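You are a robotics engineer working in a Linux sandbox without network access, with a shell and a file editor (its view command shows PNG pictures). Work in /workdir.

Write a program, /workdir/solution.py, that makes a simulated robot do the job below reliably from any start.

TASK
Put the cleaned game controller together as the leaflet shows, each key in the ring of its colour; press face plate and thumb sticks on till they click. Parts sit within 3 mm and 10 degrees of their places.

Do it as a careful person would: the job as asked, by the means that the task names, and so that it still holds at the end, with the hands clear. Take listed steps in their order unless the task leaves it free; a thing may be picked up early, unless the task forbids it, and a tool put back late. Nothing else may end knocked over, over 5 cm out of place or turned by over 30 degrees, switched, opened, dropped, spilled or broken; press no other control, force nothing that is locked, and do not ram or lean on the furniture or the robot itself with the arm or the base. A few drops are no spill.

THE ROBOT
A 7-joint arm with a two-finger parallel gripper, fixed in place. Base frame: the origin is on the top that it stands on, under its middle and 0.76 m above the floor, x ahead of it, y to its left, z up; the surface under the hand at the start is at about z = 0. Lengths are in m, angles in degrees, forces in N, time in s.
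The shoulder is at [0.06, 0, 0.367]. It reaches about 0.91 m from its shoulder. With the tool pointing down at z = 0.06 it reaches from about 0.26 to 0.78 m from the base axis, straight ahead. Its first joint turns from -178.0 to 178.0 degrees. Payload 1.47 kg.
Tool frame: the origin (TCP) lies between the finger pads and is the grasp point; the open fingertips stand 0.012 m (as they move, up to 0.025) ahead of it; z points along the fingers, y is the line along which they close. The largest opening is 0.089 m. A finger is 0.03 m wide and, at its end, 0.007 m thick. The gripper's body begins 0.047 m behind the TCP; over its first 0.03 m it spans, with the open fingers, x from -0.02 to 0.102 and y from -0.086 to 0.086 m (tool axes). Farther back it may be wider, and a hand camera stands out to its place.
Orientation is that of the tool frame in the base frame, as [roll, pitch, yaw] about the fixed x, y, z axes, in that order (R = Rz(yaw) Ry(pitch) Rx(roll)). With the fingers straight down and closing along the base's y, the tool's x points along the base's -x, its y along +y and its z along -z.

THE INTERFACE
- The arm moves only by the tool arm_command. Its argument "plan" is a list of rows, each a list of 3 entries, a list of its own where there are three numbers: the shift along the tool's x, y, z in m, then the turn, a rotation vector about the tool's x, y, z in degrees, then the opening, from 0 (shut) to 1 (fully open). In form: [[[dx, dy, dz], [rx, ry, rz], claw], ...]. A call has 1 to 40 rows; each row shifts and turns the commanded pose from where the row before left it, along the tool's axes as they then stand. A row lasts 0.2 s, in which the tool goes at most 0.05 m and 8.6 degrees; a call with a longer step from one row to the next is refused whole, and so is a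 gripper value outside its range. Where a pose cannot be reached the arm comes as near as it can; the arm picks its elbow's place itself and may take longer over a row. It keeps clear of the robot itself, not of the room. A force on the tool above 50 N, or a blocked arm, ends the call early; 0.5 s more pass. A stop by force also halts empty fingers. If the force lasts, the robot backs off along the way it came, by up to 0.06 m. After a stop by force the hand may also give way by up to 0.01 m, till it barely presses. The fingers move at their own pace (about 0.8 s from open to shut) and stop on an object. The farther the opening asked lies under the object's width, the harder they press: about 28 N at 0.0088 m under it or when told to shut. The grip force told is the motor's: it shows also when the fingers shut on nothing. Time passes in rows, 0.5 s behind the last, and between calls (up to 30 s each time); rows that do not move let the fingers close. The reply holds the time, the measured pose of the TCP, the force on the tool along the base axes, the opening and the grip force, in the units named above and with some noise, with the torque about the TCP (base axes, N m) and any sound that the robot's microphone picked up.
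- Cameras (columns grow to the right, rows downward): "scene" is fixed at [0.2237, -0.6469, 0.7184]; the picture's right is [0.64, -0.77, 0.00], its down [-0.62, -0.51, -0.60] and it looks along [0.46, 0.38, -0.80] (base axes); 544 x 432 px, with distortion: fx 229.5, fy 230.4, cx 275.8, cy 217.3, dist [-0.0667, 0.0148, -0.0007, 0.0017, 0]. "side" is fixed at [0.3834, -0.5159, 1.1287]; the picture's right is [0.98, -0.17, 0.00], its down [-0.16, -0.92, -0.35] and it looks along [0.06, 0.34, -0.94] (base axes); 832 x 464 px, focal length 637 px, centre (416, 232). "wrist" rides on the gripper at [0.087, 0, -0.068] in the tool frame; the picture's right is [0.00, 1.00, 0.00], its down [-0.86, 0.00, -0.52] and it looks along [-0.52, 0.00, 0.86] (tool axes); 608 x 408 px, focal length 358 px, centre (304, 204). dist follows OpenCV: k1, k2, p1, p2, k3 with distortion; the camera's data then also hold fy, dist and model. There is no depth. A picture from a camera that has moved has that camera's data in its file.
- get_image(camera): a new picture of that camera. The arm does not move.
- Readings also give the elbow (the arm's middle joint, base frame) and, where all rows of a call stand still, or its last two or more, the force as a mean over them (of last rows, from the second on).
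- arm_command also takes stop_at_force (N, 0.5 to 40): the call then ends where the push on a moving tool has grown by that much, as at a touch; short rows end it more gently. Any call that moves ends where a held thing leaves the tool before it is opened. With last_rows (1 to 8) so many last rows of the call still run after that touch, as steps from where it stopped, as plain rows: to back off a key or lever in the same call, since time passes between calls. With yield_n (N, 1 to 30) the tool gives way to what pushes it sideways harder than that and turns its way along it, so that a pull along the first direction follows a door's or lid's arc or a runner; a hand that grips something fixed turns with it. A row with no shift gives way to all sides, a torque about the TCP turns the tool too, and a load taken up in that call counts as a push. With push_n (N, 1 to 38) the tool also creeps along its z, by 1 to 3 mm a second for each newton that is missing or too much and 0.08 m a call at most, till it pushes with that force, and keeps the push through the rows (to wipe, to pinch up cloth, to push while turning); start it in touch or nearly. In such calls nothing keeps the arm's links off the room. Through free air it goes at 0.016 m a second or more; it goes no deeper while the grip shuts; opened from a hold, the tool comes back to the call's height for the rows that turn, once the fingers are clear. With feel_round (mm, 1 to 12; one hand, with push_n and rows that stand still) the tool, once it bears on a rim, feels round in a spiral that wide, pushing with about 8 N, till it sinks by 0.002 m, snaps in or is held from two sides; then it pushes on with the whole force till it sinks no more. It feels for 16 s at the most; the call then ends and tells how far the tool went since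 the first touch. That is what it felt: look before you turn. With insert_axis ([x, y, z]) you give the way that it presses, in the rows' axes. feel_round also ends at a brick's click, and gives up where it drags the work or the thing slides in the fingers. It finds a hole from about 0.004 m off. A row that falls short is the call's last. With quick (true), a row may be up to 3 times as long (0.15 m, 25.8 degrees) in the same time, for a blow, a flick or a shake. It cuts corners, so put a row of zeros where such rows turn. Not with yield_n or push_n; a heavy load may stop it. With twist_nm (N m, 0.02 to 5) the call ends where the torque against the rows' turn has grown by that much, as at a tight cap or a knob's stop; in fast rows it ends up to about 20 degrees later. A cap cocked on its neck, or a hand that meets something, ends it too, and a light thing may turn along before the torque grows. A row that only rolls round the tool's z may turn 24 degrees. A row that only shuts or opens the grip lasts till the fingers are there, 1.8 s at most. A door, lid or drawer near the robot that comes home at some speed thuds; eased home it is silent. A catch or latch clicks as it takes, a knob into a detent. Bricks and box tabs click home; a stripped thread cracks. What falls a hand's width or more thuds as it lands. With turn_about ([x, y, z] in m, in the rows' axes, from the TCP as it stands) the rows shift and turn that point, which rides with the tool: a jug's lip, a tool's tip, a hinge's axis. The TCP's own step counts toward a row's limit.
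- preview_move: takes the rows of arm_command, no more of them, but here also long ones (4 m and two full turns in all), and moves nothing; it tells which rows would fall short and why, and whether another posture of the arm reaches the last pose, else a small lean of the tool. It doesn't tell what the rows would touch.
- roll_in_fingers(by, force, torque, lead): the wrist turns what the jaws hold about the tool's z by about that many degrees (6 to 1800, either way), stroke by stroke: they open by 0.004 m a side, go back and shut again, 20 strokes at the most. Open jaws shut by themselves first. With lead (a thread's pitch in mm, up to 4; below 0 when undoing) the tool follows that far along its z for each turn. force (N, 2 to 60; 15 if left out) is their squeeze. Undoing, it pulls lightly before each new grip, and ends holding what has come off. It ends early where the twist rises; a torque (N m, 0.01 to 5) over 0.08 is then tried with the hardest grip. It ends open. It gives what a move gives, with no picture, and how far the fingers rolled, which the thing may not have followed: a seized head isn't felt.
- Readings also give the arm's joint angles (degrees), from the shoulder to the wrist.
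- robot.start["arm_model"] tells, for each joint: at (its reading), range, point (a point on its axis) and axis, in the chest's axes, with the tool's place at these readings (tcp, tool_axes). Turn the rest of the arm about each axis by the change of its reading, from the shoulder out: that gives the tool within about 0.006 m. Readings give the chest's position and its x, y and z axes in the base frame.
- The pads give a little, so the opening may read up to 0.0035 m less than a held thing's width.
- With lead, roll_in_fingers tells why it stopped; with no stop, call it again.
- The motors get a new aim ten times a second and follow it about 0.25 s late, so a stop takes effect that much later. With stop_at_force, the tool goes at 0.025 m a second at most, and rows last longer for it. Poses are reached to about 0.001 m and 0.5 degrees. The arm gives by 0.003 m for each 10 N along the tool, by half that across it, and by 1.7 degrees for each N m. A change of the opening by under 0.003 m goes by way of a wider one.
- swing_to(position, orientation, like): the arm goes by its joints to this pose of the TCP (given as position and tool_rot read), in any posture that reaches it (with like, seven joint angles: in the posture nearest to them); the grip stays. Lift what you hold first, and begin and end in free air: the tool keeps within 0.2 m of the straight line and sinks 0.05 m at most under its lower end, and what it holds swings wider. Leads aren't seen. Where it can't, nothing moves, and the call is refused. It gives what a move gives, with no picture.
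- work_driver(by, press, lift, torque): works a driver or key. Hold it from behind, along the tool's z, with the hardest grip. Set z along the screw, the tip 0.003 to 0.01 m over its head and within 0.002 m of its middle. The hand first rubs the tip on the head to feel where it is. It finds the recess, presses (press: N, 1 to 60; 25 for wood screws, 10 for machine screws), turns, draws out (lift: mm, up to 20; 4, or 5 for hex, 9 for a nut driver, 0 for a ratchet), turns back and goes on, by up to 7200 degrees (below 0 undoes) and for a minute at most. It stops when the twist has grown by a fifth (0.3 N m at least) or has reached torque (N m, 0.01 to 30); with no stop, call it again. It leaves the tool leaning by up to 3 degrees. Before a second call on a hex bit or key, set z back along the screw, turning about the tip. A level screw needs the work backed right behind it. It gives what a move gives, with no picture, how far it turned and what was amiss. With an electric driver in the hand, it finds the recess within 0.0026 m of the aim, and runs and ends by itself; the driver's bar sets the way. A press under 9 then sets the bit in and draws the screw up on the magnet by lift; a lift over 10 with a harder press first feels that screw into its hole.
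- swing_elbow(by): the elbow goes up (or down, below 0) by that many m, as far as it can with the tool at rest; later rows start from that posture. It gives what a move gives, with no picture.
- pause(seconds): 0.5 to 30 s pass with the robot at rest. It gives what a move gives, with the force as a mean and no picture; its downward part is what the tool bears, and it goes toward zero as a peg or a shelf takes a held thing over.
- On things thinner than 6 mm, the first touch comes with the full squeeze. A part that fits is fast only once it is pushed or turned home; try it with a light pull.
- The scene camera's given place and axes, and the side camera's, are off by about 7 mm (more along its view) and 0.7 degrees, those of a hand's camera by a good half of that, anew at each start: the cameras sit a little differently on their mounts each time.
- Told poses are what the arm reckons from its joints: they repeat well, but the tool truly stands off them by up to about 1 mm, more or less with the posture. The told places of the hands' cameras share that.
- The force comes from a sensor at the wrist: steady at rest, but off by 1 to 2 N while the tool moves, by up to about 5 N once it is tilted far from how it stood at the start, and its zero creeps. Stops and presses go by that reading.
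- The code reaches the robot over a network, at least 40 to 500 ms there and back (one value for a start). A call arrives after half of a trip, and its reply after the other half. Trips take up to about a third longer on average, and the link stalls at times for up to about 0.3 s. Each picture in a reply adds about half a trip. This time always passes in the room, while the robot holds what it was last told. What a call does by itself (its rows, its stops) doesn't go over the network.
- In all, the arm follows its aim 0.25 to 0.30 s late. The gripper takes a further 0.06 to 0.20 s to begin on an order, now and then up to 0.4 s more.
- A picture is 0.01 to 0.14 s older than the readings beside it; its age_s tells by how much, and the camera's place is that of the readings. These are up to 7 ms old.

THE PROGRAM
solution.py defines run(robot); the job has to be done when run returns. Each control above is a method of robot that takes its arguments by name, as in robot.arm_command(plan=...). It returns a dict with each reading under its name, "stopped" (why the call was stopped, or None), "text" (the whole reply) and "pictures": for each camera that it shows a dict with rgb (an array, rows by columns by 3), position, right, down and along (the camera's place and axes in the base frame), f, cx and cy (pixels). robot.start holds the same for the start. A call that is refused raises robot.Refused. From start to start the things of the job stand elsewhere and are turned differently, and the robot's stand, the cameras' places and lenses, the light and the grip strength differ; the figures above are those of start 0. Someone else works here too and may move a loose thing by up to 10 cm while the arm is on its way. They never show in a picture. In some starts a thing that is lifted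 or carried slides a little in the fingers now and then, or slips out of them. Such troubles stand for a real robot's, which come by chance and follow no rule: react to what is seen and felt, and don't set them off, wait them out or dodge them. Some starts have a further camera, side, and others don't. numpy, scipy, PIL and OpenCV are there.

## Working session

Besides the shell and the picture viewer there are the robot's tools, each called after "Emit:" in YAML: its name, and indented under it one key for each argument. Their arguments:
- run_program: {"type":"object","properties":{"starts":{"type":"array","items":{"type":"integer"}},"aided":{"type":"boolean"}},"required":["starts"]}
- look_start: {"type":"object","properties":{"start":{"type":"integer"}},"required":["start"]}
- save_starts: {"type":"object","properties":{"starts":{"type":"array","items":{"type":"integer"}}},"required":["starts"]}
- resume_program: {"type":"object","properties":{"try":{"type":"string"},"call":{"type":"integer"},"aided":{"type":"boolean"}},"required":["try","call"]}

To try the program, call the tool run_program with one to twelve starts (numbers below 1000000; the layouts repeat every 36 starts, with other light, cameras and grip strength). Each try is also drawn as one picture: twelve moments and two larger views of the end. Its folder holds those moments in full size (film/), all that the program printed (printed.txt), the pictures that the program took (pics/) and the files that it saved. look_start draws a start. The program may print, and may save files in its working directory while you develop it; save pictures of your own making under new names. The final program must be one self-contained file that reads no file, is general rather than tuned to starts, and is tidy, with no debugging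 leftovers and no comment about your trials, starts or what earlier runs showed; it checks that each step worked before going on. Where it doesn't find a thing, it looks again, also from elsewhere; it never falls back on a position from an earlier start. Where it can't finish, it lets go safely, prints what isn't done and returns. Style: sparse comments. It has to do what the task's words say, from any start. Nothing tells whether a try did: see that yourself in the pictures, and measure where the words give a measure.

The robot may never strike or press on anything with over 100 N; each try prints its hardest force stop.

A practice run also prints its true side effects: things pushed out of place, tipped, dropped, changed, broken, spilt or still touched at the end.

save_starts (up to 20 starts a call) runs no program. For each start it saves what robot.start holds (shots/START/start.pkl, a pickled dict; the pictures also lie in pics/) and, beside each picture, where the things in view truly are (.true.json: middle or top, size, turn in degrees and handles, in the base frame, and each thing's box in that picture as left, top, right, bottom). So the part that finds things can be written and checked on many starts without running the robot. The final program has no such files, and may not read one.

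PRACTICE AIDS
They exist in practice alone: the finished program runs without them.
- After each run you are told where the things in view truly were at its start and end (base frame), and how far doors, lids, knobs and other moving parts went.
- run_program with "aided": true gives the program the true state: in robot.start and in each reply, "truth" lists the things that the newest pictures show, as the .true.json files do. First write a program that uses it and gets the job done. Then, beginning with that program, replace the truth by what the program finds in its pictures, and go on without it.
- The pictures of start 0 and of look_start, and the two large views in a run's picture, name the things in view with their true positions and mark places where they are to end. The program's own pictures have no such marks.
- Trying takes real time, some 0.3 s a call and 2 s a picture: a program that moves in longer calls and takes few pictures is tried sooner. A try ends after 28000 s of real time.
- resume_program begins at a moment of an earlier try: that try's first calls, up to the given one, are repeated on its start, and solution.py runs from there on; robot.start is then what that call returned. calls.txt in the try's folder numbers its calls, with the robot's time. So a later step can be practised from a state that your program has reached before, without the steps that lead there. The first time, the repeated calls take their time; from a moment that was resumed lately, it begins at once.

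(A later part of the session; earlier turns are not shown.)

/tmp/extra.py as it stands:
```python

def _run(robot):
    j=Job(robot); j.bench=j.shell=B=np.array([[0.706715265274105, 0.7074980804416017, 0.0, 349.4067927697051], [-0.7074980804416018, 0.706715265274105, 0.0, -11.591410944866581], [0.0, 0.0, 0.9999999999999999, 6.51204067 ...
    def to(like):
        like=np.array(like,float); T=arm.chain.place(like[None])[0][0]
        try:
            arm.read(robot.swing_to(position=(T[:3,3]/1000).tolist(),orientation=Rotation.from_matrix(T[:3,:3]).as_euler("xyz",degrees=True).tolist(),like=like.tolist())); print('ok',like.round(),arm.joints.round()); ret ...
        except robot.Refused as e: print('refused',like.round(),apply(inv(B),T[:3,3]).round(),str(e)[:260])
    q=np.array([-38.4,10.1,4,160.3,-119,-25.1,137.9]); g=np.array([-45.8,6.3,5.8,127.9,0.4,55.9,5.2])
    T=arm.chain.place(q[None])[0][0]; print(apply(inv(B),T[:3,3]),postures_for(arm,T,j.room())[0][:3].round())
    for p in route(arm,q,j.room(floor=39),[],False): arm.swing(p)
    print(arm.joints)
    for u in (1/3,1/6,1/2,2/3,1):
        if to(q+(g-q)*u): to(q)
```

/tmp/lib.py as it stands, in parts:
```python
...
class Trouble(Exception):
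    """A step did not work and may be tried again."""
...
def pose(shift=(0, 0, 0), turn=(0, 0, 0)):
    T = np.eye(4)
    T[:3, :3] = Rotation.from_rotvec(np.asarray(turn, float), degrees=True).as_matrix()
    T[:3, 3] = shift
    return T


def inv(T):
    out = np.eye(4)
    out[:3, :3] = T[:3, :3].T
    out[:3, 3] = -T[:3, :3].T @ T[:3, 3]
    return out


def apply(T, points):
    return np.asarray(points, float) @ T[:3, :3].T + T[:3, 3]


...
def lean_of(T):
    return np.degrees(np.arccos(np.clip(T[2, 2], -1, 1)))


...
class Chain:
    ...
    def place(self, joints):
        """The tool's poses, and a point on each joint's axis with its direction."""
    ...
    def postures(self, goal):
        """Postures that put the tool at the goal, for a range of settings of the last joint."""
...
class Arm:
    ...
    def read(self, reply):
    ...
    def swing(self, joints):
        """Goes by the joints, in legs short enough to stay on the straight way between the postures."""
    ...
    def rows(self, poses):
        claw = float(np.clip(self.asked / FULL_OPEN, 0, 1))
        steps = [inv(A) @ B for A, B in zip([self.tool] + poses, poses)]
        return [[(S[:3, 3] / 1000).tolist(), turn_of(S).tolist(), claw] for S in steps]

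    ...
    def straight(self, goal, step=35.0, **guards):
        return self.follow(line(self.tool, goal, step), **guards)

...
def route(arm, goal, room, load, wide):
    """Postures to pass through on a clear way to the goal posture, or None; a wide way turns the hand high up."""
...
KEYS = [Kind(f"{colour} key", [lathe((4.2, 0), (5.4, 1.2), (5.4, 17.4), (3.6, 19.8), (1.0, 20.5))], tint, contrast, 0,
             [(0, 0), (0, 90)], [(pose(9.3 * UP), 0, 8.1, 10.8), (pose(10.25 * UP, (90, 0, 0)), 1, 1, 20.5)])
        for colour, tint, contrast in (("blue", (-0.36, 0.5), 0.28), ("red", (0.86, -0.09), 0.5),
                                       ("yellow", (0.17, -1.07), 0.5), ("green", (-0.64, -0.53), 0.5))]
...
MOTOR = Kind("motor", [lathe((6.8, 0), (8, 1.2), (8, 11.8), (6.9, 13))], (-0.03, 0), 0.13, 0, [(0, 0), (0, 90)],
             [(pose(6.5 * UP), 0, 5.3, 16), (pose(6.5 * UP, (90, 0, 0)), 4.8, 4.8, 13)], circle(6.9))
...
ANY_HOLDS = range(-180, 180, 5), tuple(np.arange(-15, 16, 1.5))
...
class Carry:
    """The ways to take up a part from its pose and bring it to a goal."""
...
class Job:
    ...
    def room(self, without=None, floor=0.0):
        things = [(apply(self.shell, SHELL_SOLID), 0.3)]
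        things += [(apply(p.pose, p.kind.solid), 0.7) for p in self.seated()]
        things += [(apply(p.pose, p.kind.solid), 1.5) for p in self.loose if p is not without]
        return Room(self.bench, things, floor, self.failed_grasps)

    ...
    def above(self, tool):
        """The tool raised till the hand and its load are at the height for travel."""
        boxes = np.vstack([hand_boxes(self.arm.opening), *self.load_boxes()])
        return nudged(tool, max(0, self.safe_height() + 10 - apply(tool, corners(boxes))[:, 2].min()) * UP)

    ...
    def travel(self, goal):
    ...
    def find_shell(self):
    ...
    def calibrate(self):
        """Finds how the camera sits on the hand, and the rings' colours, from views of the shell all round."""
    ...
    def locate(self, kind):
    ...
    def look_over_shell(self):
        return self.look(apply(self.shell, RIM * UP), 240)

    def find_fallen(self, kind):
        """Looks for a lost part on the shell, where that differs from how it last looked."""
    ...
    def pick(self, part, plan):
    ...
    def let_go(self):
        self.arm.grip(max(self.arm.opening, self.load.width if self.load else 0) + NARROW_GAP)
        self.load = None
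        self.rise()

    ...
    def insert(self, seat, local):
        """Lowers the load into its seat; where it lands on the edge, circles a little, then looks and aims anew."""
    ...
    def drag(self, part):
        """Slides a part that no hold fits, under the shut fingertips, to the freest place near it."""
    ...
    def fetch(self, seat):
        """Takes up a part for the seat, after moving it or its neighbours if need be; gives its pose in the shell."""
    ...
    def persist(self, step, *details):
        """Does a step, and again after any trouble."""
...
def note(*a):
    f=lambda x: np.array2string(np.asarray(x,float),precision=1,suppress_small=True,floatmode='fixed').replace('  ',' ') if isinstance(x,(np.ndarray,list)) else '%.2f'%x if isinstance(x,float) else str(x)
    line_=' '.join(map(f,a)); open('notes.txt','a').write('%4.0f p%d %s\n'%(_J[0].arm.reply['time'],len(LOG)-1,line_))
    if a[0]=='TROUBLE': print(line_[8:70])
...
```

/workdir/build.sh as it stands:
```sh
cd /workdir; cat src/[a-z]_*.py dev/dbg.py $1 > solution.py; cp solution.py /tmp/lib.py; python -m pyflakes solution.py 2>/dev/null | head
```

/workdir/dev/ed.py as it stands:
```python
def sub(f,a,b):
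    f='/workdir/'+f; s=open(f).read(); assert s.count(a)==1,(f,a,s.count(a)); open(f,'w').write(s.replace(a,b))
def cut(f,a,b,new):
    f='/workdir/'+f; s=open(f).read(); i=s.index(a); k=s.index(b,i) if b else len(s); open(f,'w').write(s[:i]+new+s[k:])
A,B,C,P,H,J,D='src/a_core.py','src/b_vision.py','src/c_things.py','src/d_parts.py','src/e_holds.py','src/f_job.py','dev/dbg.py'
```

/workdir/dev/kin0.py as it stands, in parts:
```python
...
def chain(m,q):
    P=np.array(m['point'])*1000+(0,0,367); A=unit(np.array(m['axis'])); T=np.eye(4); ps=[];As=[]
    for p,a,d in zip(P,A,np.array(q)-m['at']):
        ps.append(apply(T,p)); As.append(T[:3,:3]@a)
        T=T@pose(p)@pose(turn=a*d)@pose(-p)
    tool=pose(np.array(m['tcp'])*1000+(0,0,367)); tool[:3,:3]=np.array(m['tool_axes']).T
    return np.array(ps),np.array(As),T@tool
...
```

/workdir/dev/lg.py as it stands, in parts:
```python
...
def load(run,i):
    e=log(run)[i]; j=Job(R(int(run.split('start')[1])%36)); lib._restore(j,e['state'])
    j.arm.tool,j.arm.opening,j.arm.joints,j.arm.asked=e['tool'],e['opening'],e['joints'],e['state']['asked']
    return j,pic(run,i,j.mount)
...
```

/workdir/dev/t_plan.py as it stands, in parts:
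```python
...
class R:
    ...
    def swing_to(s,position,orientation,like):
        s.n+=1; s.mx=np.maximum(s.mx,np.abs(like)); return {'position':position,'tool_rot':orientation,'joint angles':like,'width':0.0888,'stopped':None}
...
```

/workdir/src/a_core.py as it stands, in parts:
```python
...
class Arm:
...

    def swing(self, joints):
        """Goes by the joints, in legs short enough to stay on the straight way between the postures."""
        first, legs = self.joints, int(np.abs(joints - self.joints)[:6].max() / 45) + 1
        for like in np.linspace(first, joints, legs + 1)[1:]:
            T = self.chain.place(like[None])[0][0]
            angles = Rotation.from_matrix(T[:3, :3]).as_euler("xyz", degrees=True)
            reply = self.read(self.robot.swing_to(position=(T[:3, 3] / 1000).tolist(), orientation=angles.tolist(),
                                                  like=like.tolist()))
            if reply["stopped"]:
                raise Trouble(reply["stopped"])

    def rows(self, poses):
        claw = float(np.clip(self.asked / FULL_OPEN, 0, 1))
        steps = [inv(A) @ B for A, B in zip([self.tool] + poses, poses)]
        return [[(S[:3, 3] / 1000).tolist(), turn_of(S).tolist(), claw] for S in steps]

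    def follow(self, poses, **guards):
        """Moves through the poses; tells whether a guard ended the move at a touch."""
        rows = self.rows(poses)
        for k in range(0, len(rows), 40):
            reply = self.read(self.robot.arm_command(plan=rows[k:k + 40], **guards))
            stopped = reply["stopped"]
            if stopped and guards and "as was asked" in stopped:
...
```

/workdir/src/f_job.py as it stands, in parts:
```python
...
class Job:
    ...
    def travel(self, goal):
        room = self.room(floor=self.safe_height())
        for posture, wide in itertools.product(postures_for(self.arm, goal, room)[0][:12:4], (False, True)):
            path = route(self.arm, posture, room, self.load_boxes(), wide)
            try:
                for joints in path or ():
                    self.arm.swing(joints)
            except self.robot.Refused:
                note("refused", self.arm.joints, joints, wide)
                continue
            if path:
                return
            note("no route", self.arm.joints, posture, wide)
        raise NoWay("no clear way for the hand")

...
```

Emit:
run_program:
  starts: [0]

```text
start 0: the program ran to its end; ended at 34 s after 16 calls; force stops 0; side effects: none; picture: runs/040_start0/film.png
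truly, at the start (base frame, m): rumble motor middle [0.274, -0.212, 0.007], turned -74.0 degrees; rumble motor middle [0.434, -0.219, 0.013], turned -41.0 degrees; orange battery middle [0.52, -0.173, 0.013], turned 45.0 degrees; yellow push key middle [0.442, -0.338, 0.01], turned 103.0 degrees; red push key middle [0.491, -0.209, 0.016], turned -60.0 degrees; green push key middle [0.413, -0.319, 0.01], turned -33.0 degrees; blue push key middle [0.423, -0.168, 0.016], turned -45.0 degrees; cross key middle [0.474, -0.256, 0.016], turned 115.0 degrees; face plate middle [0.22, 0.117, 0.011], turned -45.0 degrees; thumb stick middle [0.571, -0.125, 0.018], turned 170.0 degrees; thumb stick middle [0.498, -0.144, 0.018], turned 75.0 degrees; controller shell middle [0.349, -0.011, 0.022], turned -45.0 degrees; blue work mat middle [0.354, -0.007, 0.008], turned -45.0 degrees; kitchen scale tare button middle [0.675, -0.11, 0.019], slid to -0.0 (shut 0.0, open 0.002); measuring jug middle [0.516, 0.163, 0.073], turned -35.0 degrees; kitchen scale middle [0.697, -0.01, 0.009], turned -45.0 degrees
truly, at the end (base frame, m): 
truly, parts that move: kitchen scale tare button slides from 0 (shut) to 2 (open) mm: -0 at the start, -0 to -0 on the way, -0 at the end; right bench drawer slides from 0 (shut) to 310 (open) mm: 0 at the start, 0 to 0 on the way, 0 at the end
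[-58.82121598 -10.6438234  114.19240301] [[ -30.   10.   -4.  161. -117.  -26.  136.]
 [  17.   15.  -51.  163. -106.  -35.  126.]
 [ -58.   12.   25.  159. -126.  -22.  146.]]
[ -36.5    9.8    2.1  160.6 -118.4  -25.4  137.4]
ok [-41.   9.   5. 150. -79.   2.  94.] [-39.   9.   3. 150. -78.   2.  92.]
ok [ -38.   10.    4.  160. -119.  -25.  138.] [ -35.   10.    1.  161. -118.  -25.  137.]
ok [-40.   9.   4. 155. -99. -12. 116.] [-41.  10.   5. 155. -98. -11. 115.]
ok [ -38.   10.    4.  160. -119.  -25.  138.] [ -33.   10.   -1.  161. -118.  -26.  137.]
ok [-42.   8.   5. 144. -59.  15.  72.] [-42.   8.   5. 144. -59.  15.  71.]
ok [ -38.   10.    4.  160. -119.  -25.  138.] [ -35.   10.    1.  161. -118.  -26.  136.]
ok [-43.   8.   5. 139. -39.  29.  49.] [-42.   8.   3. 139. -38.  29.  48.]
ok [ -38.   10.    4.  160. -119.  -25.  138.] [ -35.   10.    0.  161. -118.  -26.  137.]
ok [-46.   6.   6. 128.   0.  56.   5.] [-51.   6.  11. 128.  -0.  56.   6.]
ok [ -38.   10.    4.  160. -119.  -25.  138.] [ -36.   10.    1.  161. -118.  -26.  137.]
filled 0 clicks 0 cpu 2
```

```bash
cd /workdir; python - <<'EOF'
import sys; sys.path.insert(0,'dev')
from ed import *
sub(J,'''            except self.robot.Refused:
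                note("refused", self.arm.joints, joints, wide)''','''            except self.robot.Refused as refusal:
                note("refused", self.arm.joints, joints, wide, refusal)''')
s=open('/tmp/extra.py').read()
s=s.replace("    q=np.array([-38.4","    j.find_shell(); j.calibrate(); j.fetch(j.seats[8])\n    q=np.array([-38.4").replace("floor=39),[],False","floor=39),j.load.boxes,False")
s+='''    for p in route(arm,np.array([-8.2,22.8,0.3,132.2,5.6,48.3,10.0]),j.room(floor=39),j.load.boxes,False): arm.swing(p)
    to([2.5,38.4,-3.7,113.2,-39,84.9,158.6])
'''
open('/tmp/extra.py','w').write(s)
EOF
sh build.sh /tmp/extra.py
```

```text
(no output)
```

Emit:
run_program:
  starts: [0]

```text
start 0: the program ran to its end; ended at 68 s after 45 calls; force stops 0; side effects: gp face is still touched; picture: runs/041_start0/film.png
truly, at the start (base frame, m): rumble motor middle [0.274, -0.212, 0.007], turned -74.0 degrees; rumble motor middle [0.434, -0.219, 0.013], turned -41.0 degrees; orange battery middle [0.52, -0.173, 0.013], turned 45.0 degrees; yellow push key middle [0.442, -0.338, 0.01], turned 103.0 degrees; red push key middle [0.491, -0.209, 0.016], turned -60.0 degrees; green push key middle [0.413, -0.319, 0.01], turned -33.0 degrees; blue push key middle [0.423, -0.168, 0.016], turned -45.0 degrees; cross key middle [0.474, -0.256, 0.016], turned 115.0 degrees; face plate middle [0.22, 0.117, 0.011], turned -45.0 degrees; thumb stick middle [0.571, -0.125, 0.018], turned 170.0 degrees; thumb stick middle [0.498, -0.144, 0.018], turned 75.0 degrees; controller shell middle [0.349, -0.011, 0.022], turned -45.0 degrees; blue work mat middle [0.354, -0.007, 0.008], turned -45.0 degrees; kitchen scale tare button middle [0.675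, -0.11, 0.019], slid to -0.0 (shut 0.0, open 0.002); measuring jug middle [0.516, 0.163, 0.073], turned -35.0 degrees; kitchen scale middle [0.697, -0.01, 0.009], turned -45.0 degrees
truly, at the end (base frame, m): 
truly, parts that move: kitchen scale tare button slides from 0 (shut) to 2 (open) mm: -0 at the start, -0 to -0 on the way, -0 at the end; right bench drawer slides from 0 (shut) to 310 (open) mm: 0 at the start, 0 to 0 on the way, 0 at the end
[-58.82121598 -10.6438234  114.19240301] [[ -30.   10.   -4.  161. -117.  -26.  136.]
 [  17.   15.  -51.  163. -106.  -35.  126.]
 [ -58.   12.   25.  159. -126.  -22.  146.]]
[ -35.6   10.1    1.2  160.3 -118.7  -25.6  137.6]
refused [-41.   9.   5. 150. -79.   2.  94.] [171. -68. 126.] it found no way there; nothing moved
ok [-40.   9.   4. 155. -99. -12. 116.] [ -40.   10.    5.  154. -102.  -11.  119.]
ok [ -38.   10.    4.  160. -119.  -25.  138.] [ -35.   10.    0.  161. -118.  -26.  136.]
refused [-42.   8.   5. 144. -59.  15.  72.] [ 227. -127.  149.] it found no way there; nothing moved
refused [-43.   8.   5. 139. -39.  29.  49.] [ 239. -174.  169.] it found no way there; nothing moved
refused [-46.   6.   6. 128.   0.  56.   5.] [ 201. -158.  207.] it found no way there; nothing moved
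File "solution.py", line 1717, in _run
    for p in route(arm,np.array([-8.2,22.8,0.3,132.2,5.6,48.3,10.0]),j.room(floor=39),j.load.boxes,False): arm.swing(p)
                                                                                                           ~~~~~~~~~^^^
  File "solution.py", line 263, in swing
    reply = self.read(self.robot.swing_to(position=(T[:3, 3] / 1000).tolist(), orientation=angles.tolist(),
                      ~~~~~~~~~~~~~~~~~~~^^^^^^^^^^^^^^^^^^^^^^^^^^^^^^^^^^^^^^^^^^^^^^^^^^^^^^^^^^^^^^^^^^
                                          like=like.tolist()))
                                          ^^^^^^^^^^^^^^^^^^^
           ~~~~~~~~~~~~^^
Refused: it found no way there; nothing moved

filled 0 clicks 0 cpu 11
```

```bash
cd /workdir; python - <<'EOF'
import sys; sys.path.insert(0,'dev')
from ed import *
cut(A,'    def swing(self, joints):','    def rows(','''    def swing(self, joints):
        """Goes by the joints, in legs short enough to stay on the straight way between the postures."""
        way = np.linspace(self.joints, joints, int(np.abs(joints - self.joints)[:6].max() / 45) + 2)
        for first, last in zip(way, way[1:]):
            self.leg(first, last)

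    def leg(self, first, last):
        T = self.chain.place(last[None])[0][0]
        angles = Rotation.from_matrix(T[:3, :3]).as_euler("xyz", degrees=True)
        try:
            self.read(self.robot.swing_to(position=(T[:3, 3] / 1000).tolist(), orientation=angles.tolist(),
                                          like=last.tolist()))
        except self.robot.Refused:
            if np.abs(last - first).max() < 15:
                raise
            note("halved", first, last)
            self.leg(first, (first + last) / 2)
            self.leg((first + last) / 2, last)
        if self.reply["stopped"]:
            raise Trouble(self.reply["stopped"])

''')
s=open('/tmp/extra.py').read()
i=s.index("    for u in"); s=s[:i]+'''    arm.swing(g); print(arm.joints)
    for p in route(arm,np.array([-8.2,22.8,0.3,132.2,5.6,48.3,10.0]),j.room(floor=39),j.load.boxes,False): arm.swing(p)
    arm.swing(np.array([2.5,38.4,-3.7,113.2,-39,84.9,158.6])); print(arm.joints)
    for p in route(arm,np.array([-21.0,17.8,-11.9,168.0,-70.3,-30.0,170.4]),j.room(floor=39),j.load.boxes,False): arm.swing(p)
    arm.swing(np.array([-2.9,6.5,-31.1,162.0,-104.1,-28.9,-152.9])); print(arm.joints)
'''
open('/tmp/extra.py','w').write(s)
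EOF
sh build.sh /tmp/extra.py
```

```text
(no output)
```

Emit:
run_program:
  starts: [0]

```text
start 0: the program ran to its end; ended at 93 s after 59 calls; force stops 0; side effects: gp face is still touched; picture: runs/042_start0/film.png
truly, at the start (base frame, m): rumble motor middle [0.274, -0.212, 0.007], turned -74.0 degrees; rumble motor middle [0.434, -0.219, 0.013], turned -41.0 degrees; orange battery middle [0.52, -0.173, 0.013], turned 45.0 degrees; yellow push key middle [0.442, -0.338, 0.01], turned 103.0 degrees; red push key middle [0.491, -0.209, 0.016], turned -60.0 degrees; green push key middle [0.413, -0.319, 0.01], turned -33.0 degrees; blue push key middle [0.423, -0.168, 0.016], turned -45.0 degrees; cross key middle [0.474, -0.256, 0.016], turned 115.0 degrees; face plate middle [0.22, 0.117, 0.011], turned -45.0 degrees; thumb stick middle [0.571, -0.125, 0.018], turned 170.0 degrees; thumb stick middle [0.498, -0.144, 0.018], turned 75.0 degrees; controller shell middle [0.349, -0.011, 0.022], turned -45.0 degrees; blue work mat middle [0.354, -0.007, 0.008], turned -45.0 degrees; kitchen scale tare button middle [0.675, -0.11, 0.019], slid to -0.0 (shut 0.0, open 0.002); measuring jug middle [0.516, 0.163, 0.073], turned -35.0 degrees; kitchen scale middle [0.697, -0.01, 0.009], turned -45.0 degrees
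truly, at the end (base frame, m): 
truly, parts that move: kitchen scale tare button slides from 0 (shut) to 2 (open) mm: -0 at the start, -0 to -0 on the way, -0 at the end; right bench drawer slides from 0 (shut) to 310 (open) mm: 0 at the start, 0 to 0 on the way, 0 at the end
[-58.82121598 -10.6438234  114.19240301] [[ -30.   10.   -4.  161. -117.  -26.  136.]
 [  17.   15.  -51.  163. -106.  -35.  126.]
 [ -58.   12.   25.  159. -126.  -22.  146.]]
[ -36.4   10.     2.1  160.4 -118.6  -25.3  137.5]
[-51.8   6.5  11.9 127.8  -0.3  56.1   5.8]
[  4.4  38.5  -5.7 113.3 -38.2  84.2 158.1]
[  -4.8    6.2  -29.3  162.1 -104.3  -28.6 -152.5]
filled 0 clicks 0 cpu 13
```

```bash
cd /workdir; grep halved runs/042_start0/notes.txt; tail -24 runs/042_start0/moves.txt
```

```text
  62 p8 halved [ -36.4  10.0  2.1 160.4 -118.6 -25.3 137.5] [-39.5  8.8  3.3 149.6 -78.9  1.8 93.4]
  70 p8 halved [ -8.1 22.7  0.3 132.3  5.6 48.1 10.0] [ 2.5 38.4 -3.7 113.2 -39.0 84.9 158.6]
  82 p8 halved [-22.7 17.4 -9.8 168.7 -68.4 -29.4 168.7] [ -2.9  6.5 -31.1 162.0 -104.1 -28.9 -152.9]
  82 p8 halved [-22.7 17.4 -9.8 168.7 -68.4 -29.4 168.7] [-12.8 11.9 -20.5 165.3 -86.2 -29.1  7.9]
  87 p8 halved [-12.8 11.9 -20.5 165.3 -86.2 -29.1  7.9] [ -2.9  6.5 -31.1 162.0 -104.1 -28.9 -152.9]
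  51.5 [-178.6   12.2   89.3] t-8 w58.8 F[ 0.3 -0.1 -0.6]   q[-36.1, 31.5, 77.3, 155.9, 125.3, -28.1, -44.1]
  53.4 [-38.9  69.1  78.5] t5 w58.8 F[ 0.3  0.  -0.5]   q[-35.0, 26.3, 61.5, 155.7, 85.2, -24.6, -13.4]
  55.0 [ 57.7 113.   99.2] t11 w58.8 F[ 0.  -0.1 -0.5]   q[-37.8, 25.6, 49.3, 155.8, 41.7, -26.4, 19.0]
  56.5 [101.  132.2 123.8] t11 w58.8 F[ 0.3 -0.1 -0.4]   q[-40.4, 23.9, 37.9, 155.2, 3.5, -26.8, 46.6]
  58.0 [ 96.1 116.8 132.3] t5 w58.8 F[ 0.3  0.3 -0.7]   q[-42.1, 21.3, 25.3, 155.2, -35.9, -26.4, 75.7]
  59.6 [ 58.   55.9 119.7] t-3 w58.8 F[ 0.3  0.1 -0.4]   q[-43.0, 18.6, 11.2, 154.9, -77.3, -25.8, 106.6]
  61.2 [  4.7 -53.   99.4] t-9 w58.8 F[ 0.3 -0.1 -0.7]   q[-44.0, 15.8, -2.6, 154.8, -118.2, -25.0, 136.9]
  62.2 [-58.8 -10.9 114.9] t-10 w58.8 F[ 0.3 -0.3 -0.3]   q[-36.4, 10.0, 2.1, 160.4, -118.6, -25.3, 137.5]
  63.7 [ 71.4 -21.2 110.8] t10 w58.8 F[ 0.4 -0.6 -0.5]   q[-37.5, 9.3, 2.0, 155.4, -97.3, -11.9, 113.9]
  65.0 [171.1 -67.5 127.8] t21 w58.8 F[-0.2 -0.1 -0.4]   q[-37.0, 8.5, 0.6, 149.9, -77.6, 1.2, 92.1]
  66.8 [ 240.  -172.9  170.4] t15 w58.8 F[-0.6 -0.1 -0.9]   q[-45.8, 7.5, 7.6, 138.8, -39.7, 28.9, 49.6]
  68.4 [ 201.6 -156.5  207.6] t-10 w58.8 F[ 0.4 -0.3 -0.5]   q[-51.8, 6.5, 11.9, 127.8, -0.3, 56.1, 5.8]
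  70.0 [57.5 25.3 76.7] t-23 w58.8 F[ 0.1 -0.4 -0.3]   q[-8.1, 22.7, 0.3, 132.3, 5.6, 48.1, 10.0]
  72.3 [ 73.6 -30.1  81.9] t6 w58.8 F[-0.1  0.1 -0.1]   q[-1.8, 30.5, -2.8, 122.9, -16.3, 66.2, 83.8]
  74.5 [140.7 -73.2 126.1] t65 w58.8 F[-0.6  0.1  0.1]   q[4.4, 38.5, -5.7, 113.3, -38.2, 84.2, 158.1]
  75.8 [139.7 -73.2 145.7] t65 w58.8 F[-0.3  0.4 -0.3]   q[1.8, 35.5, -2.7, 114.1, -39.4, 86.9, 157.9]
  77.3 [ 231.1 -126.9  117. ] t37 w58.8 F[-0.5  0.2 -0.3]   q[-11.4, 24.4, -10.2, 127.2, -49.9, 47.8, 161.8]
  78.9 [ 259.5 -153.7  143.7] t5 w58.8 F[-0.3  0.1 -0.6]   q[-23.4, 13.6, -18.9, 140.2, -59.9, 9.0, 165.9]
  80.4 [ 230.7 -154.4  234.7] t-33 w58.8 F[-0.3  0.3 -1.1]   q[-36.9, 2.6, -25.9, 153.2, -70.0, -29.7, 169.8]
  81.6 [-25.7  10.9  84.9] t-25 w58.5 F[-0.5 -0.1 -0.6]   q[-22.7, 17.4, -9.8, 168.7, -68.4, -29.4, 168.7]
  84.5 [-24.7  14.5  98.1] t0 w58.5 F[ 0.1 -0.1 -0.8]   q[-20.3, 14.3, -12.6, 167.3, -76.9, -28.5, 88.0]
  87.3 [-24.3  15.9 111.2] t26 w58.5 F[ 0.4  0.  -0.3]   q[-15.8, 11.5, -17.7, 165.9, -85.4, -28.6, 6.5]
  90.2 [-24.3  14.4 122.9] t-0 w58.5 F[ 0.4  0.1 -0.9]   q[-9.3, 9.3, -24.6, 163.9, -94.6, -29.0, -73.4]
  93.0 [-25.1  10.3 135.1] t-25 w58.5 F[ 0.1  0.1 -0.6]   q[-4.8, 6.2, -29.3, 162.1, -104.3, -28.6, -152.5]
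```

```bash
cd /workdir; cat > /tmp/extra.py <<'EOF'

def _run(robot):
    j=Job(robot); arm=j.arm; j.persist(j.prepare); j.persist(j.fill,j.seats[2])
    for kind,spot,z in ((KEYS[3],(60,-11.6),20),(MOTOR,(-55,-20),22)):
        part=j.locate(kind); room=j.room(part)
        goals=[(j.shell@pose((*spot,z),(0,0,yaw))@pose(turn=(0,90,0)),0) for yaw in (0,180,20,200,-20,160)]
        plan=Carry(arm,kind,part.pose,ANY_HOLDS,room).to(goals,room); j.pick(part,plan)
        T=plan.goal@inv(j.load.held); j.travel(j.above(T)); arm.straight(T,4,stop_at_force=4); j.let_go()
        for k in range(3):
            part=j.find_fallen(kind)
            if not part: break
            print(kind.name,apply(inv(j.bench),part.centre).round(1),round(lean_of(part.pose)))
            if k<2: j.drag(part)
        j.overview=j.look_over_shell()
EOF
sh build.sh /tmp/extra.py
```

```text
(no output)
```

Emit:
run_program:
  starts: [2]

```text
start 2: the program ran to its end; ended at 152 s after 69 calls; force stops 0; side effects: gp green is still touched; picture: runs/043_start2/film.png
truly, at the start (base frame, m): rumble motor middle [0.648, -0.264, 0.013], turned 56.0 degrees; rumble motor middle [0.528, -0.397, 0.007], turned -167.0 degrees; orange battery middle [0.628, -0.341, 0.01], turned 76.0 degrees; yellow push key middle [0.437, -0.33, 0.01], turned 6.0 degrees; red push key middle [0.296, 0.011, 0.016], turned 179.0 degrees; green push key middle [0.671, -0.355, 0.01], turned -142.0 degrees; blue push key middle [0.479, 0.078, 0.016], turned 1.0 degrees; cross key middle [0.728, -0.17, 0.016], turned -133.0 degrees; face plate middle [0.362, 0.046, 0.011], turned -45.0 degrees; thumb stick middle [0.636, -0.213, 0.018], turned 167.0 degrees; thumb stick middle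 [0.717, -0.211, 0.018], turned -44.0 degrees; controller shell middle [0.491, -0.082, 0.022], turned -45.0 degrees; blue work mat middle [0.495, -0.078, 0.008], turned -45.0 degrees
truly, at the end (base frame, m): rumble motor middle [0.514, -0.146, 0.017], turned -125.0 degrees; rumble motor middle [0.528, -0.397, 0.007], turned -167.0 degrees; orange battery middle [0.628, -0.341, 0.01], turned 76.0 degrees; yellow push key middle [0.437, -0.33, 0.01], turned 6.0 degrees; red push key middle [0.296, 0.011, 0.016], turned 179.0 degrees; green push key middle [0.671, -0.355, 0.062], turned -142.0 degrees; blue push key middle [0.479, 0.078, 0.016], turned 1.0 degrees; cross key middle [0.728, -0.17, 0.016], turned -133.0 degrees; face plate middle [0.362, 0.046, 0.011], turned -45.0 degrees; thumb stick middle [0.636, -0.213, 0.018], turned 167.0 degrees; thumb stick middle [0.717, -0.211, 0.018], turned -44.0 degrees; controller leaflet middle [0.884, -0.389, 0.133], turned -45.0 degrees; right bench drawer middle [0.592, -0.454, -0.127], slid to 0.0 (shut 0.0, open 0.31); kitchen scale tare button middle [0.816, -0.181, 0.019], slid to -0.0 (shut 0.0, open 0.002); blue work mat middle [0.495, -0.078, 0.008], turned -45.0 degrees; controller shell middle [0.491, -0.082, 0.022], turned -45.0 degrees
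truly, parts that move: right bench drawer slides from 0 (shut) to 310 (open) mm: 0 at the start, 0 to 0 on the way, 0 at the end; kitchen scale tare button slides from 0 (shut) to 2 (open) mm: -0 at the start, -0 to -0 on the way, -0 at the end
Traceback (most recent call last):
  File "solution.py", line 1707, in run
    try: _run(robot)
         ~~~~^^^^^^^
  File "solution.py", line 1719, in _run
    T=plan.goal@inv(j.load.held); j.travel(j.above(T)); arm.straight(T,4,stop_at_force=4); j.let_go()
                                  ~~~~~~~~^^^^^^^^^^^^
  File "solution.py", line 1170, in travel
    raise NoWay("no clear way for the hand")
<run_path>.NoWay: no clear way for the hand

filled 1 clicks 0 cpu 71
```

```bash
cd /workdir; tail -32 runs/043_start2/notes.txt | cut -c1-150
```

```text
  23 p6 rings [3.2 0.9 1.1 2.1]
  28 p8 plate [-129.0 128.1  5.4  0.0  -0.0  0.0] 0.95
  78 p14 found motor [240.1 -17.5  6.4] 0.02 0.53
  78 p14 hold [ 2.0 0.0 26.3] 0.00 16 2.32 26.19
  92 p15 hover [-0.6 -1.3 0.0] 0.72 0.62
  98 p15 gripped 16.10 [ 0.5 0.5 -0.4]
 106 p16 in hand [-0.6 -0.3 0.2] 0.82
 106 p16 shell [-0.3 0.1 0.2 -0.1] 0.91
 110 p16 down [-0.0 0.2] 10.43 12.50
 116 p17 shell [ 0.1 0.0 0.0 -0.0] 0.91
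 116 p17 sits motor [-0.0 0.6 -0.0] 0.68 0.06
 143 p21 hover [-0.3 -0.6 0.0] 0.91 0.82
 149 p21 gripped 10.80 [-0.6 -0.5 -0.5]
 152 p21 no route [-36.9 66.0 -3.8 57.6 33.9 59.2 76.2] [ 69.1 67.3 -60.8 133.6 -63.5 12.3 158.5] False
 152 p21 no route [-36.9 66.0 -3.8 57.6 33.9 59.2 76.2] [ 69.1 67.3 -60.8 133.6 -63.5 12.3 158.5] True
 152 p21 no route [-36.9 66.0 -3.8 57.6 33.9 59.2 76.2] [ 78.0 80.5 -60.8 139.4 -11.0  2.0 118.5] False
 152 p21 no route [-36.9 66.0 -3.8 57.6 33.9 59.2 76.2] [ 78.0 80.5 -60.8 139.4 -11.0  2.0 118.5] True
 152 p21 no route [-36.9 66.0 -3.8 57.6 33.9 59.2 76.2] [ 80.5 84.7 -57.0 139.0 19.3  2.4 94.5] False
 152 p21 no route [-36.9 66.0 -3.8 57.6 33.9 59.2 76.2] [ 80.5 84.7 -57.0 139.0 19.3  2.4 94.5] True
```

```bash
cd /workdir; ls; wc -l src/*.py; cat build.sh; cat dev/dbg.py; ls runs | tail -20
```

```text
build.sh
dev
moves.txt
pics
runs
shots
solution.py
src
start0
  309 src/a_core.py
  198 src/b_vision.py
  168 src/c_things.py
  282 src/d_parts.py
   96 src/e_holds.py
  618 src/f_job.py
 1671 total
cd /workdir; cat src/[a-z]_*.py dev/dbg.py $1 > solution.py; cp solution.py /tmp/lib.py; python -m pyflakes solution.py 2>/dev/null | head


# ================= development harness
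import pickle,time,traceback
_J=[]; LOG=[]; SEATS=seats_for([k.tint for k in KEYS])
def note(*a):
    f=lambda x: np.array2string(np.asarray(x,float),precision=1,suppress_small=True,floatmode='fixed').replace('  ',' ') if isinstance(x,(np.ndarray,list)) else '%.2f'%x if isinstance(x,float) else str(x)
    line_=' '.join(map(f,a)); open('notes.txt','a').write('%4.0f p%d %s\n'%(_J[0].arm.reply['time'],len(LOG)-1,line_))
    if a[0]=='TROUBLE': print(line_[8:70])
_run,_init,_pic,_fill=run,Job.__init__,Job.picture,Job.fill
def _i(self,robot): _init(self,robot); _J.append(self)
def _state(j):
    ks=KINDS+[PLATE]
    return dict(mount=j.mount,shell=j.shell,bench=j.bench,white=j.white,filled=[j.seats.index(s) for s in j.filled],loose=[(ks.index(p.kind),p.pose,p.share,p.sure) for p in j.loose],
      load=j.load and (ks.index(j.load.kind),j.load.width,j.load.held,j.load.source),time=j.arm.reply['time'],asked=j.arm.asked)
def _restore(j,s):
    ks=KINDS+[PLATE]; j.mount,j.shell,j.bench,j.white=s['mount'],s['shell'],s['bench'],s['white']; j.seats=SEATS; j.filled=[SEATS[i] for i in s['filled']]; j.done=list(j.filled); j.loose=[]
    for k,T,sh,sure in s['loose']: j.loose.append(Part(ks[k],T,sh)); j.loose[-1].sure=sure
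    j.load=s['load'] and Load(ks[s['load'][0]],*(s['load'][1:]+(None,))[:3])
def _p(self):
    rep=self.robot.get_image(camera='wrist'); data=rep['pictures']['wrist']
    if 'heard' in rep['text']: note('image reply',rep['text'][:200])
    LOG.append(dict(png=cv2.imencode('.png',np.uint8(data['rgb']))[1],data={k:v for k,v in data.items() if k!='rgb'},tool=self.arm.tool,opening=self.arm.opening,joints=self.arm.joints,state=_state(self),truth=rep.get('truth')))
    return Picture(data,self.arm.tool,self.arm.opening,self.mount)
Job.__init__,Job.picture=_i,_p
_read=Arm.read
def _r(self,reply):
    _read(self,reply)
    if _J and 'contact_force' in reply:
        j=_J[0]; B=inv(j.bench) if j.bench is not None else np.eye(4)
        open('moves.txt','a').write('%6.1f %s t%.0f w%.1f F%s %s %s q%s\n'%(reply['time'],np.round(apply(B,self.tool[:3,3]),1),np.degrees(np.arctan2(self.tool[2,0],-self.tool[2,2])),self.opening,np.round(B[:3,:3]@reply['contact_force'],1),reply.get('heard') or '',(reply.get('stopped') or '')[:50],self.joints.tolist()))
    return reply
Arm.read=_r
def run(robot):
    t=time.process_time()
    try: _run(robot)
    except Exception: print(traceback.format_exc()[-900:])
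    finally:
        j=_J[0]; print('filled',len(j.filled),'clicks',j.arm.clicks,'cpu',round(time.process_time()-t))
        pickle.dump(LOG,open('log.pkl','wb'))
030_start12
030_start19
030_start22
030_start23
030_start26
030_start29
031_start0
032_start0
032_start22
033_start0
034_start0
035_start0
036_start0
037_start0
038_start0
039_start0
040_start0
041_start0
042_start0
043_start2
```

```bash
cd /workdir; cat src/a_core.py
```

```text
"""Assembles the game controller: battery, motors, cross key, push keys, face plate, thumb sticks.

Lengths are in mm and angles in degrees; poses are 4x4 matrices.
"""
import collections
import contextlib
import functools
import itertools

import cv2
import numpy as np
from scipy.ndimage import gaussian_filter1d
from scipy.optimize import least_squares
from scipy.sparse.csgraph import dijkstra
from scipy.spatial import cKDTree
from scipy.spatial.transform import Rotation


class Trouble(Exception):
    """A step did not work and may be tried again."""


class NoWay(Trouble):
    """The hand cannot get to a pose."""


class GivenUp(Exception):
    """A step has failed too often."""


# ---------------------------------------------------------------- geometry

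UP = np.array([0.0, 0.0, 1.0])


def pose(shift=(0, 0, 0), turn=(0, 0, 0)):
    T = np.eye(4)
    T[:3, :3] = Rotation.from_rotvec(np.asarray(turn, float), degrees=True).as_matrix()
    T[:3, 3] = shift
    return T


def inv(T):
    out = np.eye(4)
    out[:3, :3] = T[:3, :3].T
    out[:3, 3] = -T[:3, :3].T @ T[:3, 3]
    return out


def apply(T, points):
    return np.asarray(points, float) @ T[:3, :3].T + T[:3, 3]


def turn_of(T):
    return Rotation.from_matrix(T[:3, :3]).as_rotvec(degrees=True)


def nudged(T, shift=(0, 0, 0), turn=(0, 0, 0)):
    """T turned about its own origin and shifted, both along the base axes."""
    out = pose(T[:3, 3] + shift, turn)
    out[:3, :3] = out[:3, :3] @ T[:3, :3]
    return out


def offset(A, B):
    """The shift and turn that nudge A onto B."""
    return np.r_[B[:3, 3] - A[:3, 3], turn_of(B @ inv(A))]


def norm(v):
    return np.linalg.norm(v, axis=-1)


def unit(v):
    return v / np.maximum(norm(v), 1e-9)[..., None]


def bearing(v):
    return np.degrees(np.arctan2(v[1], v[0]))


def toward(angle):
    return np.array([np.cos(np.radians(angle)), np.sin(np.radians(angle)), 0.0])


def wrap(angle, period=360):
    return (angle + period / 2) % period - period / 2


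def lean_of(T):
    return np.degrees(np.arccos(np.clip(T[2, 2], -1, 1)))


def circle(radius, centre=(0, 0), n=24):
    a = np.arange(n) * 2 * np.pi / n
    return radius * np.c_[np.cos(a), np.sin(a)] + centre


def rectangle(a, b, centre=(0, 0)):
    return np.array([(a, -b), (a, b), (-a, b), (-a, -b)], float) + centre


def plus(a, b, centre=(0, 0)):
    arm = np.array([(a, -b), (a, b), (b, b)], float)
    quarter = np.array([[0, 1], [-1, 0]])
    return np.vstack([arm @ np.linalg.matrix_power(quarter, k) for k in range(4)]) + centre


def level(outline, z):
    return np.c_[outline, np.full(len(outline), float(z))]


def prism(outline, z0, z1):
    return np.vstack([level(outline, z0), level(outline, z1)])


def corners(boxes):
    """The corners of a box, or of several, each given by its limits along x, y and z."""
    return np.asarray(boxes, float)[..., list(itertools.product((0, 1), (2, 3), (4, 5)))].reshape(-1, 3)


def along(loop, spacing, seen=None):
    """Points spread evenly along a closed polyline, or along its image `seen`, and its direction at each."""
    seen = loop if seen is None else seen
    side, lengths = np.roll(loop, -1, 0) - loop, norm(np.roll(seen, -1, 0) - seen)
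    ends = np.cumsum(lengths)
    n = max(4, int(round(ends[-1] / spacing)))
    s = (np.arange(n) + 0.5) * ends[-1] / n
    k = np.searchsorted(ends, s)
    return loop[k] + side[k] * (1 - (ends[k] - s) / lengths[k])[:, None], unit(side[k])


def skin(outline, z0, z1, spacing):
    """Points over the sides and the top of an upright prism."""
    rim, contour = np.vstack([outline, along(outline, spacing)[0]]), np.float32(outline)
    grid = itertools.product(*(np.arange(a, b, spacing) for a, b in zip(outline.min(0), outline.max(0))))
    top = np.array([p for p in grid if cv2.pointPolygonTest(contour, p, False) > 0]).reshape(-1, 2)
    return np.vstack([level(top, z1)] + [level(rim, z) for z in np.linspace(z0, z1, int((z1 - z0) / spacing) + 2)])


# ---------------------------------------------------------------- the arm

SHOULDER = np.array([60.0, 0.0, 367.0])
FULL_OPEN = 88.8
CAMERA_MOUNT = pose((87, 0, -68)) @ pose(turn=(0, 0, 90)) @ pose(turn=(-31.1, 0, 0))
OVERHEAD = 31.1  # the tool's tilt at which its camera looks straight down
LINK_RADIUS = 50.0
LEVERS = np.array([8, 8, 7, 7, 4, 4, 2.0])  # about how far the hand goes for a degree of each joint


def tool_pose(position, heading, tilt=0.0):
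    """Fingers down, camera facing `heading`; a positive tilt leans the hand that way too."""
    return pose(position, (0, 0, heading)) @ pose(turn=(0, 180 + tilt, 0))


def heading_of(T):
    return bearing(T[:3, 1]) - 90


def azimuth(T):
    return bearing(T[:3, 3] - SHOULDER)


def line(A, B, step=35.0):
    d = offset(A, B)
    n = int(max(norm(d[:3]) / step, norm(d[3:]) / 7.5)) + 1
    return [nudged(A, d[:3] * k / n, d[3:] * k / n) for k in range(1, n + 1)]


def tip_reach(opening):
    """How far the fingertips stand ahead of the TCP."""
    return np.interp(opening, [0, 15, 27, 40, 53, 62, 71, 80, 88.8],
                     [24.8, 25.3, 25.1, 24.1, 22.3, 20.6, 18.5, 15.7, 12.2])


def finger_boxes(opening):
    w, tip = opening / 2, tip_reach(opening)
    right = [(-15.3, 15.3, w, w + 7, tip - 50, tip), (-8.5, 8.5, w, w + 14.5, tip - 50, tip - 8.5),
             (-14, 14, w, w + 24, tip - 66, tip - 46)]
    return right + [(a, b, -d, -c, e, f) for a, b, c, d, e, f in right]


def hand_boxes(opening):
    links = 62 + 0.28 * opening
    return np.array(finger_boxes(opening) + [
        (-14, 14, -links, links, -100, -42), (-24, 24, -52, 52, -85, -47), (-38, 38, -55, 55, -150, -85),
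        (-60, -30, -24, 24, -128, -83), (30, 90, -8, 8, -130, -85), (73, 113, -16, 16, -102, -58),
        (-46, 46, -62, 62, -180, -150), (-48, 48, -48, 48, -295, -180)])


class Chain:
    """The arm's kinematics; each method takes or gives one posture a row."""

    def __init__(self, start):
        model, chest = start["arm_model"], np.array(start["chest position"]) * 1000
        self.at, self.limits = np.array(model["at"]), np.array(model["range"])
        self.points, self.axes = np.array(model["point"]) * 1000 + chest, unit(np.array(model["axis"]))
        self.tool = pose(np.array(model["tcp"]) * 1000 + chest)
        self.tool[:3, :3] = Rotation.from_matrix(np.array(model["tool_axes"]).T).as_matrix()

    def place(self, joints):
        """The tool's poses, and a point on each joint's axis with its direction."""
        n = len(joints)
        turns = (self.axes * (joints - self.at)[..., None]).reshape(-1, 3)
        turns = Rotation.from_rotvec(turns, degrees=True).as_matrix().reshape(n, 7, 3, 3)
        T, points, axes = np.tile(np.eye(4), (n, 1, 1)), np.empty((n, 7, 3)), np.empty((n, 7, 3))
        for k, (point, axis) in enumerate(zip(self.points, self.axes)):
            points[:, k], axes[:, k] = T[:, :3, :3] @ point + T[:, :3, 3], T[:, :3, :3] @ axis
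            T[:, :3, :3] = T[:, :3, :3] @ turns[:, k]
            T[:, :3, 3] = points[:, k] - T[:, :3, :3] @ point
        return T @ self.tool, points, axes

    def links(self, joints):
        """Centres of balls that cover the elbow, the forearm and the wrist."""
        _, points, axes = self.place(joints)
        elbow, wrist, hinge, forearm = points[:, 3], points[:, 5], axes[:, 3], axes[:, 4]
        return np.stack([elbow + 30 * hinge, elbow - 25 * hinge, elbow - 80 * hinge, wrist - 250 * forearm - 60 * hinge,
                         wrist - 280 * forearm, wrist - 220 * forearm, wrist - 120 * forearm, wrist + 20 * axes[:, 5],
                         wrist - 45 * axes[:, 5], points[:, 6] - 105 * axes[:, 6]], 1)

    def postures(self, goal):
        """Postures that put the tool at the goal, for a range of settings of the last joint."""
        twist = np.r_[-24:25:4, 30:131:10, -130:-29:10]
        out = bearing(apply(goal, (0, 0, -247)) - SHOULDER)
        joints = np.array([out, 25, 0, 140, 0, 25, 180 + out - heading_of(goal)]) \
            + np.outer(twist, (-0.5, 0, 0.4, 0, -0.7, 0, 1))
        for _ in range(16):
            T, points, axes = self.place(joints)
            turn = Rotation.from_matrix(goal[:3, :3] @ T[:, :3, :3].transpose(0, 2, 1)).as_rotvec(degrees=True)
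            error = np.c_[goal[:3, 3] - T[:, :3, 3], 4 * turn]
            J = np.dstack([np.radians(np.cross(axes, T[:, None, :3, 3] - points)), 4 * axes])[:, :6]
            step = np.linalg.solve(J @ J.transpose(0, 2, 1) + 0.002 * np.eye(6), J @ error[..., None])[..., 0]
            joints[:, :6] += step / np.maximum(1, np.abs(step).max(1, keepdims=True) / 25)
        joints = wrap(joints[norm(error) < 0.2])
        flipped = np.abs(joints[:, 2]) > 90
        joints[flipped] = wrap(joints[flipped] * (1, -1, 1, 1, 1, 1, 1) + (180, 0, 180, 0, 0, 0, 0))
        inside = (joints > self.limits[:, 0] + 5) & (joints < self.limits[:, 1] - 5)
        folded = (np.abs(joints[:, 2]) > 55) & (joints[:, 3] > 160)
        return joints[inside.all(1) & ~folded & (joints[:, 3] > 45) & (joints[:, 5] < 115)]


class Arm:
    def __init__(self, robot):
        self.robot, self.chain, self.clicks = robot, Chain(robot.start), 0
        self.read(robot.start)
        self.asked = self.opening

    def read(self, reply):
        self.reply = reply
        self.tool = pose(np.array(reply["position"]) * 1000)
        self.tool[:3, :3] = Rotation.from_euler("xyz", reply["tool_rot"], degrees=True).as_matrix()
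        self.opening = reply["width"] * 1000
        self.joints = np.array(reply["joint angles"])
        self.clicks += any(sound in str(reply.get("heard")) for sound in ("snap", "click"))
        return reply

    def swing(self, joints):
        """Goes by the joints, in legs short enough to stay on the straight way between the postures."""
        way = np.linspace(self.joints, joints, int(np.abs(joints - self.joints)[:6].max() / 45) + 2)
        for first, last in zip(way, way[1:]):
            self.leg(first, last)

    def leg(self, first, last):
        T = self.chain.place(last[None])[0][0]
        angles = Rotation.from_matrix(T[:3, :3]).as_euler("xyz", degrees=True)
        try:
            self.read(self.robot.swing_to(position=(T[:3, 3] / 1000).tolist(), orientation=angles.tolist(),
                                          like=last.tolist()))
        except self.robot.Refused:
            if np.abs(last - first).max() < 15:
                raise
            note("halved", first, last)
            self.leg(first, (first + last) / 2)
            self.leg((first + last) / 2, last)
        if self.reply["stopped"]:
            raise Trouble(self.reply["stopped"])

    def rows(self, poses):
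        claw = float(np.clip(self.asked / FULL_OPEN, 0, 1))
        steps = [inv(A) @ B for A, B in zip([self.tool] + poses, poses)]
        return [[(S[:3, 3] / 1000).tolist(), turn_of(S).tolist(), claw] for S in steps]

    def follow(self, poses, **guards):
        """Moves through the poses; tells whether a guard ended the move at a touch."""
        rows = self.rows(poses)
        for k in range(0, len(rows), 40):
            reply = self.read(self.robot.arm_command(plan=rows[k:k + 40], **guards))
            stopped = reply["stopped"]
            if stopped and guards and "as was asked" in stopped:
                return True
            if stopped:
                raise Trouble(stopped)
            if "out of reach" in reply["text"] and norm(offset(self.tool, poses[:k + 40][-1])[:3]) > 4:
                raise Trouble("a pose is out of reach")
        return False

    def push(self, force, poses):
        """Moves through the poses while it pushes down with the force."""
        down = (-self.tool[2, :3]).tolist()
        stopped = self.read(self.robot.arm_command(plan=self.rows(poses), push_n=force, insert_axis=down))["stopped"]
        if stopped and "left the tool" in stopped:
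            raise Trouble(stopped)

    def straight(self, goal, step=35.0, **guards):
        return self.follow(line(self.tool, goal, step), **guards)

    def grip(self, opening):
        self.asked = opening
        self.follow([self.tool] * 3)
```

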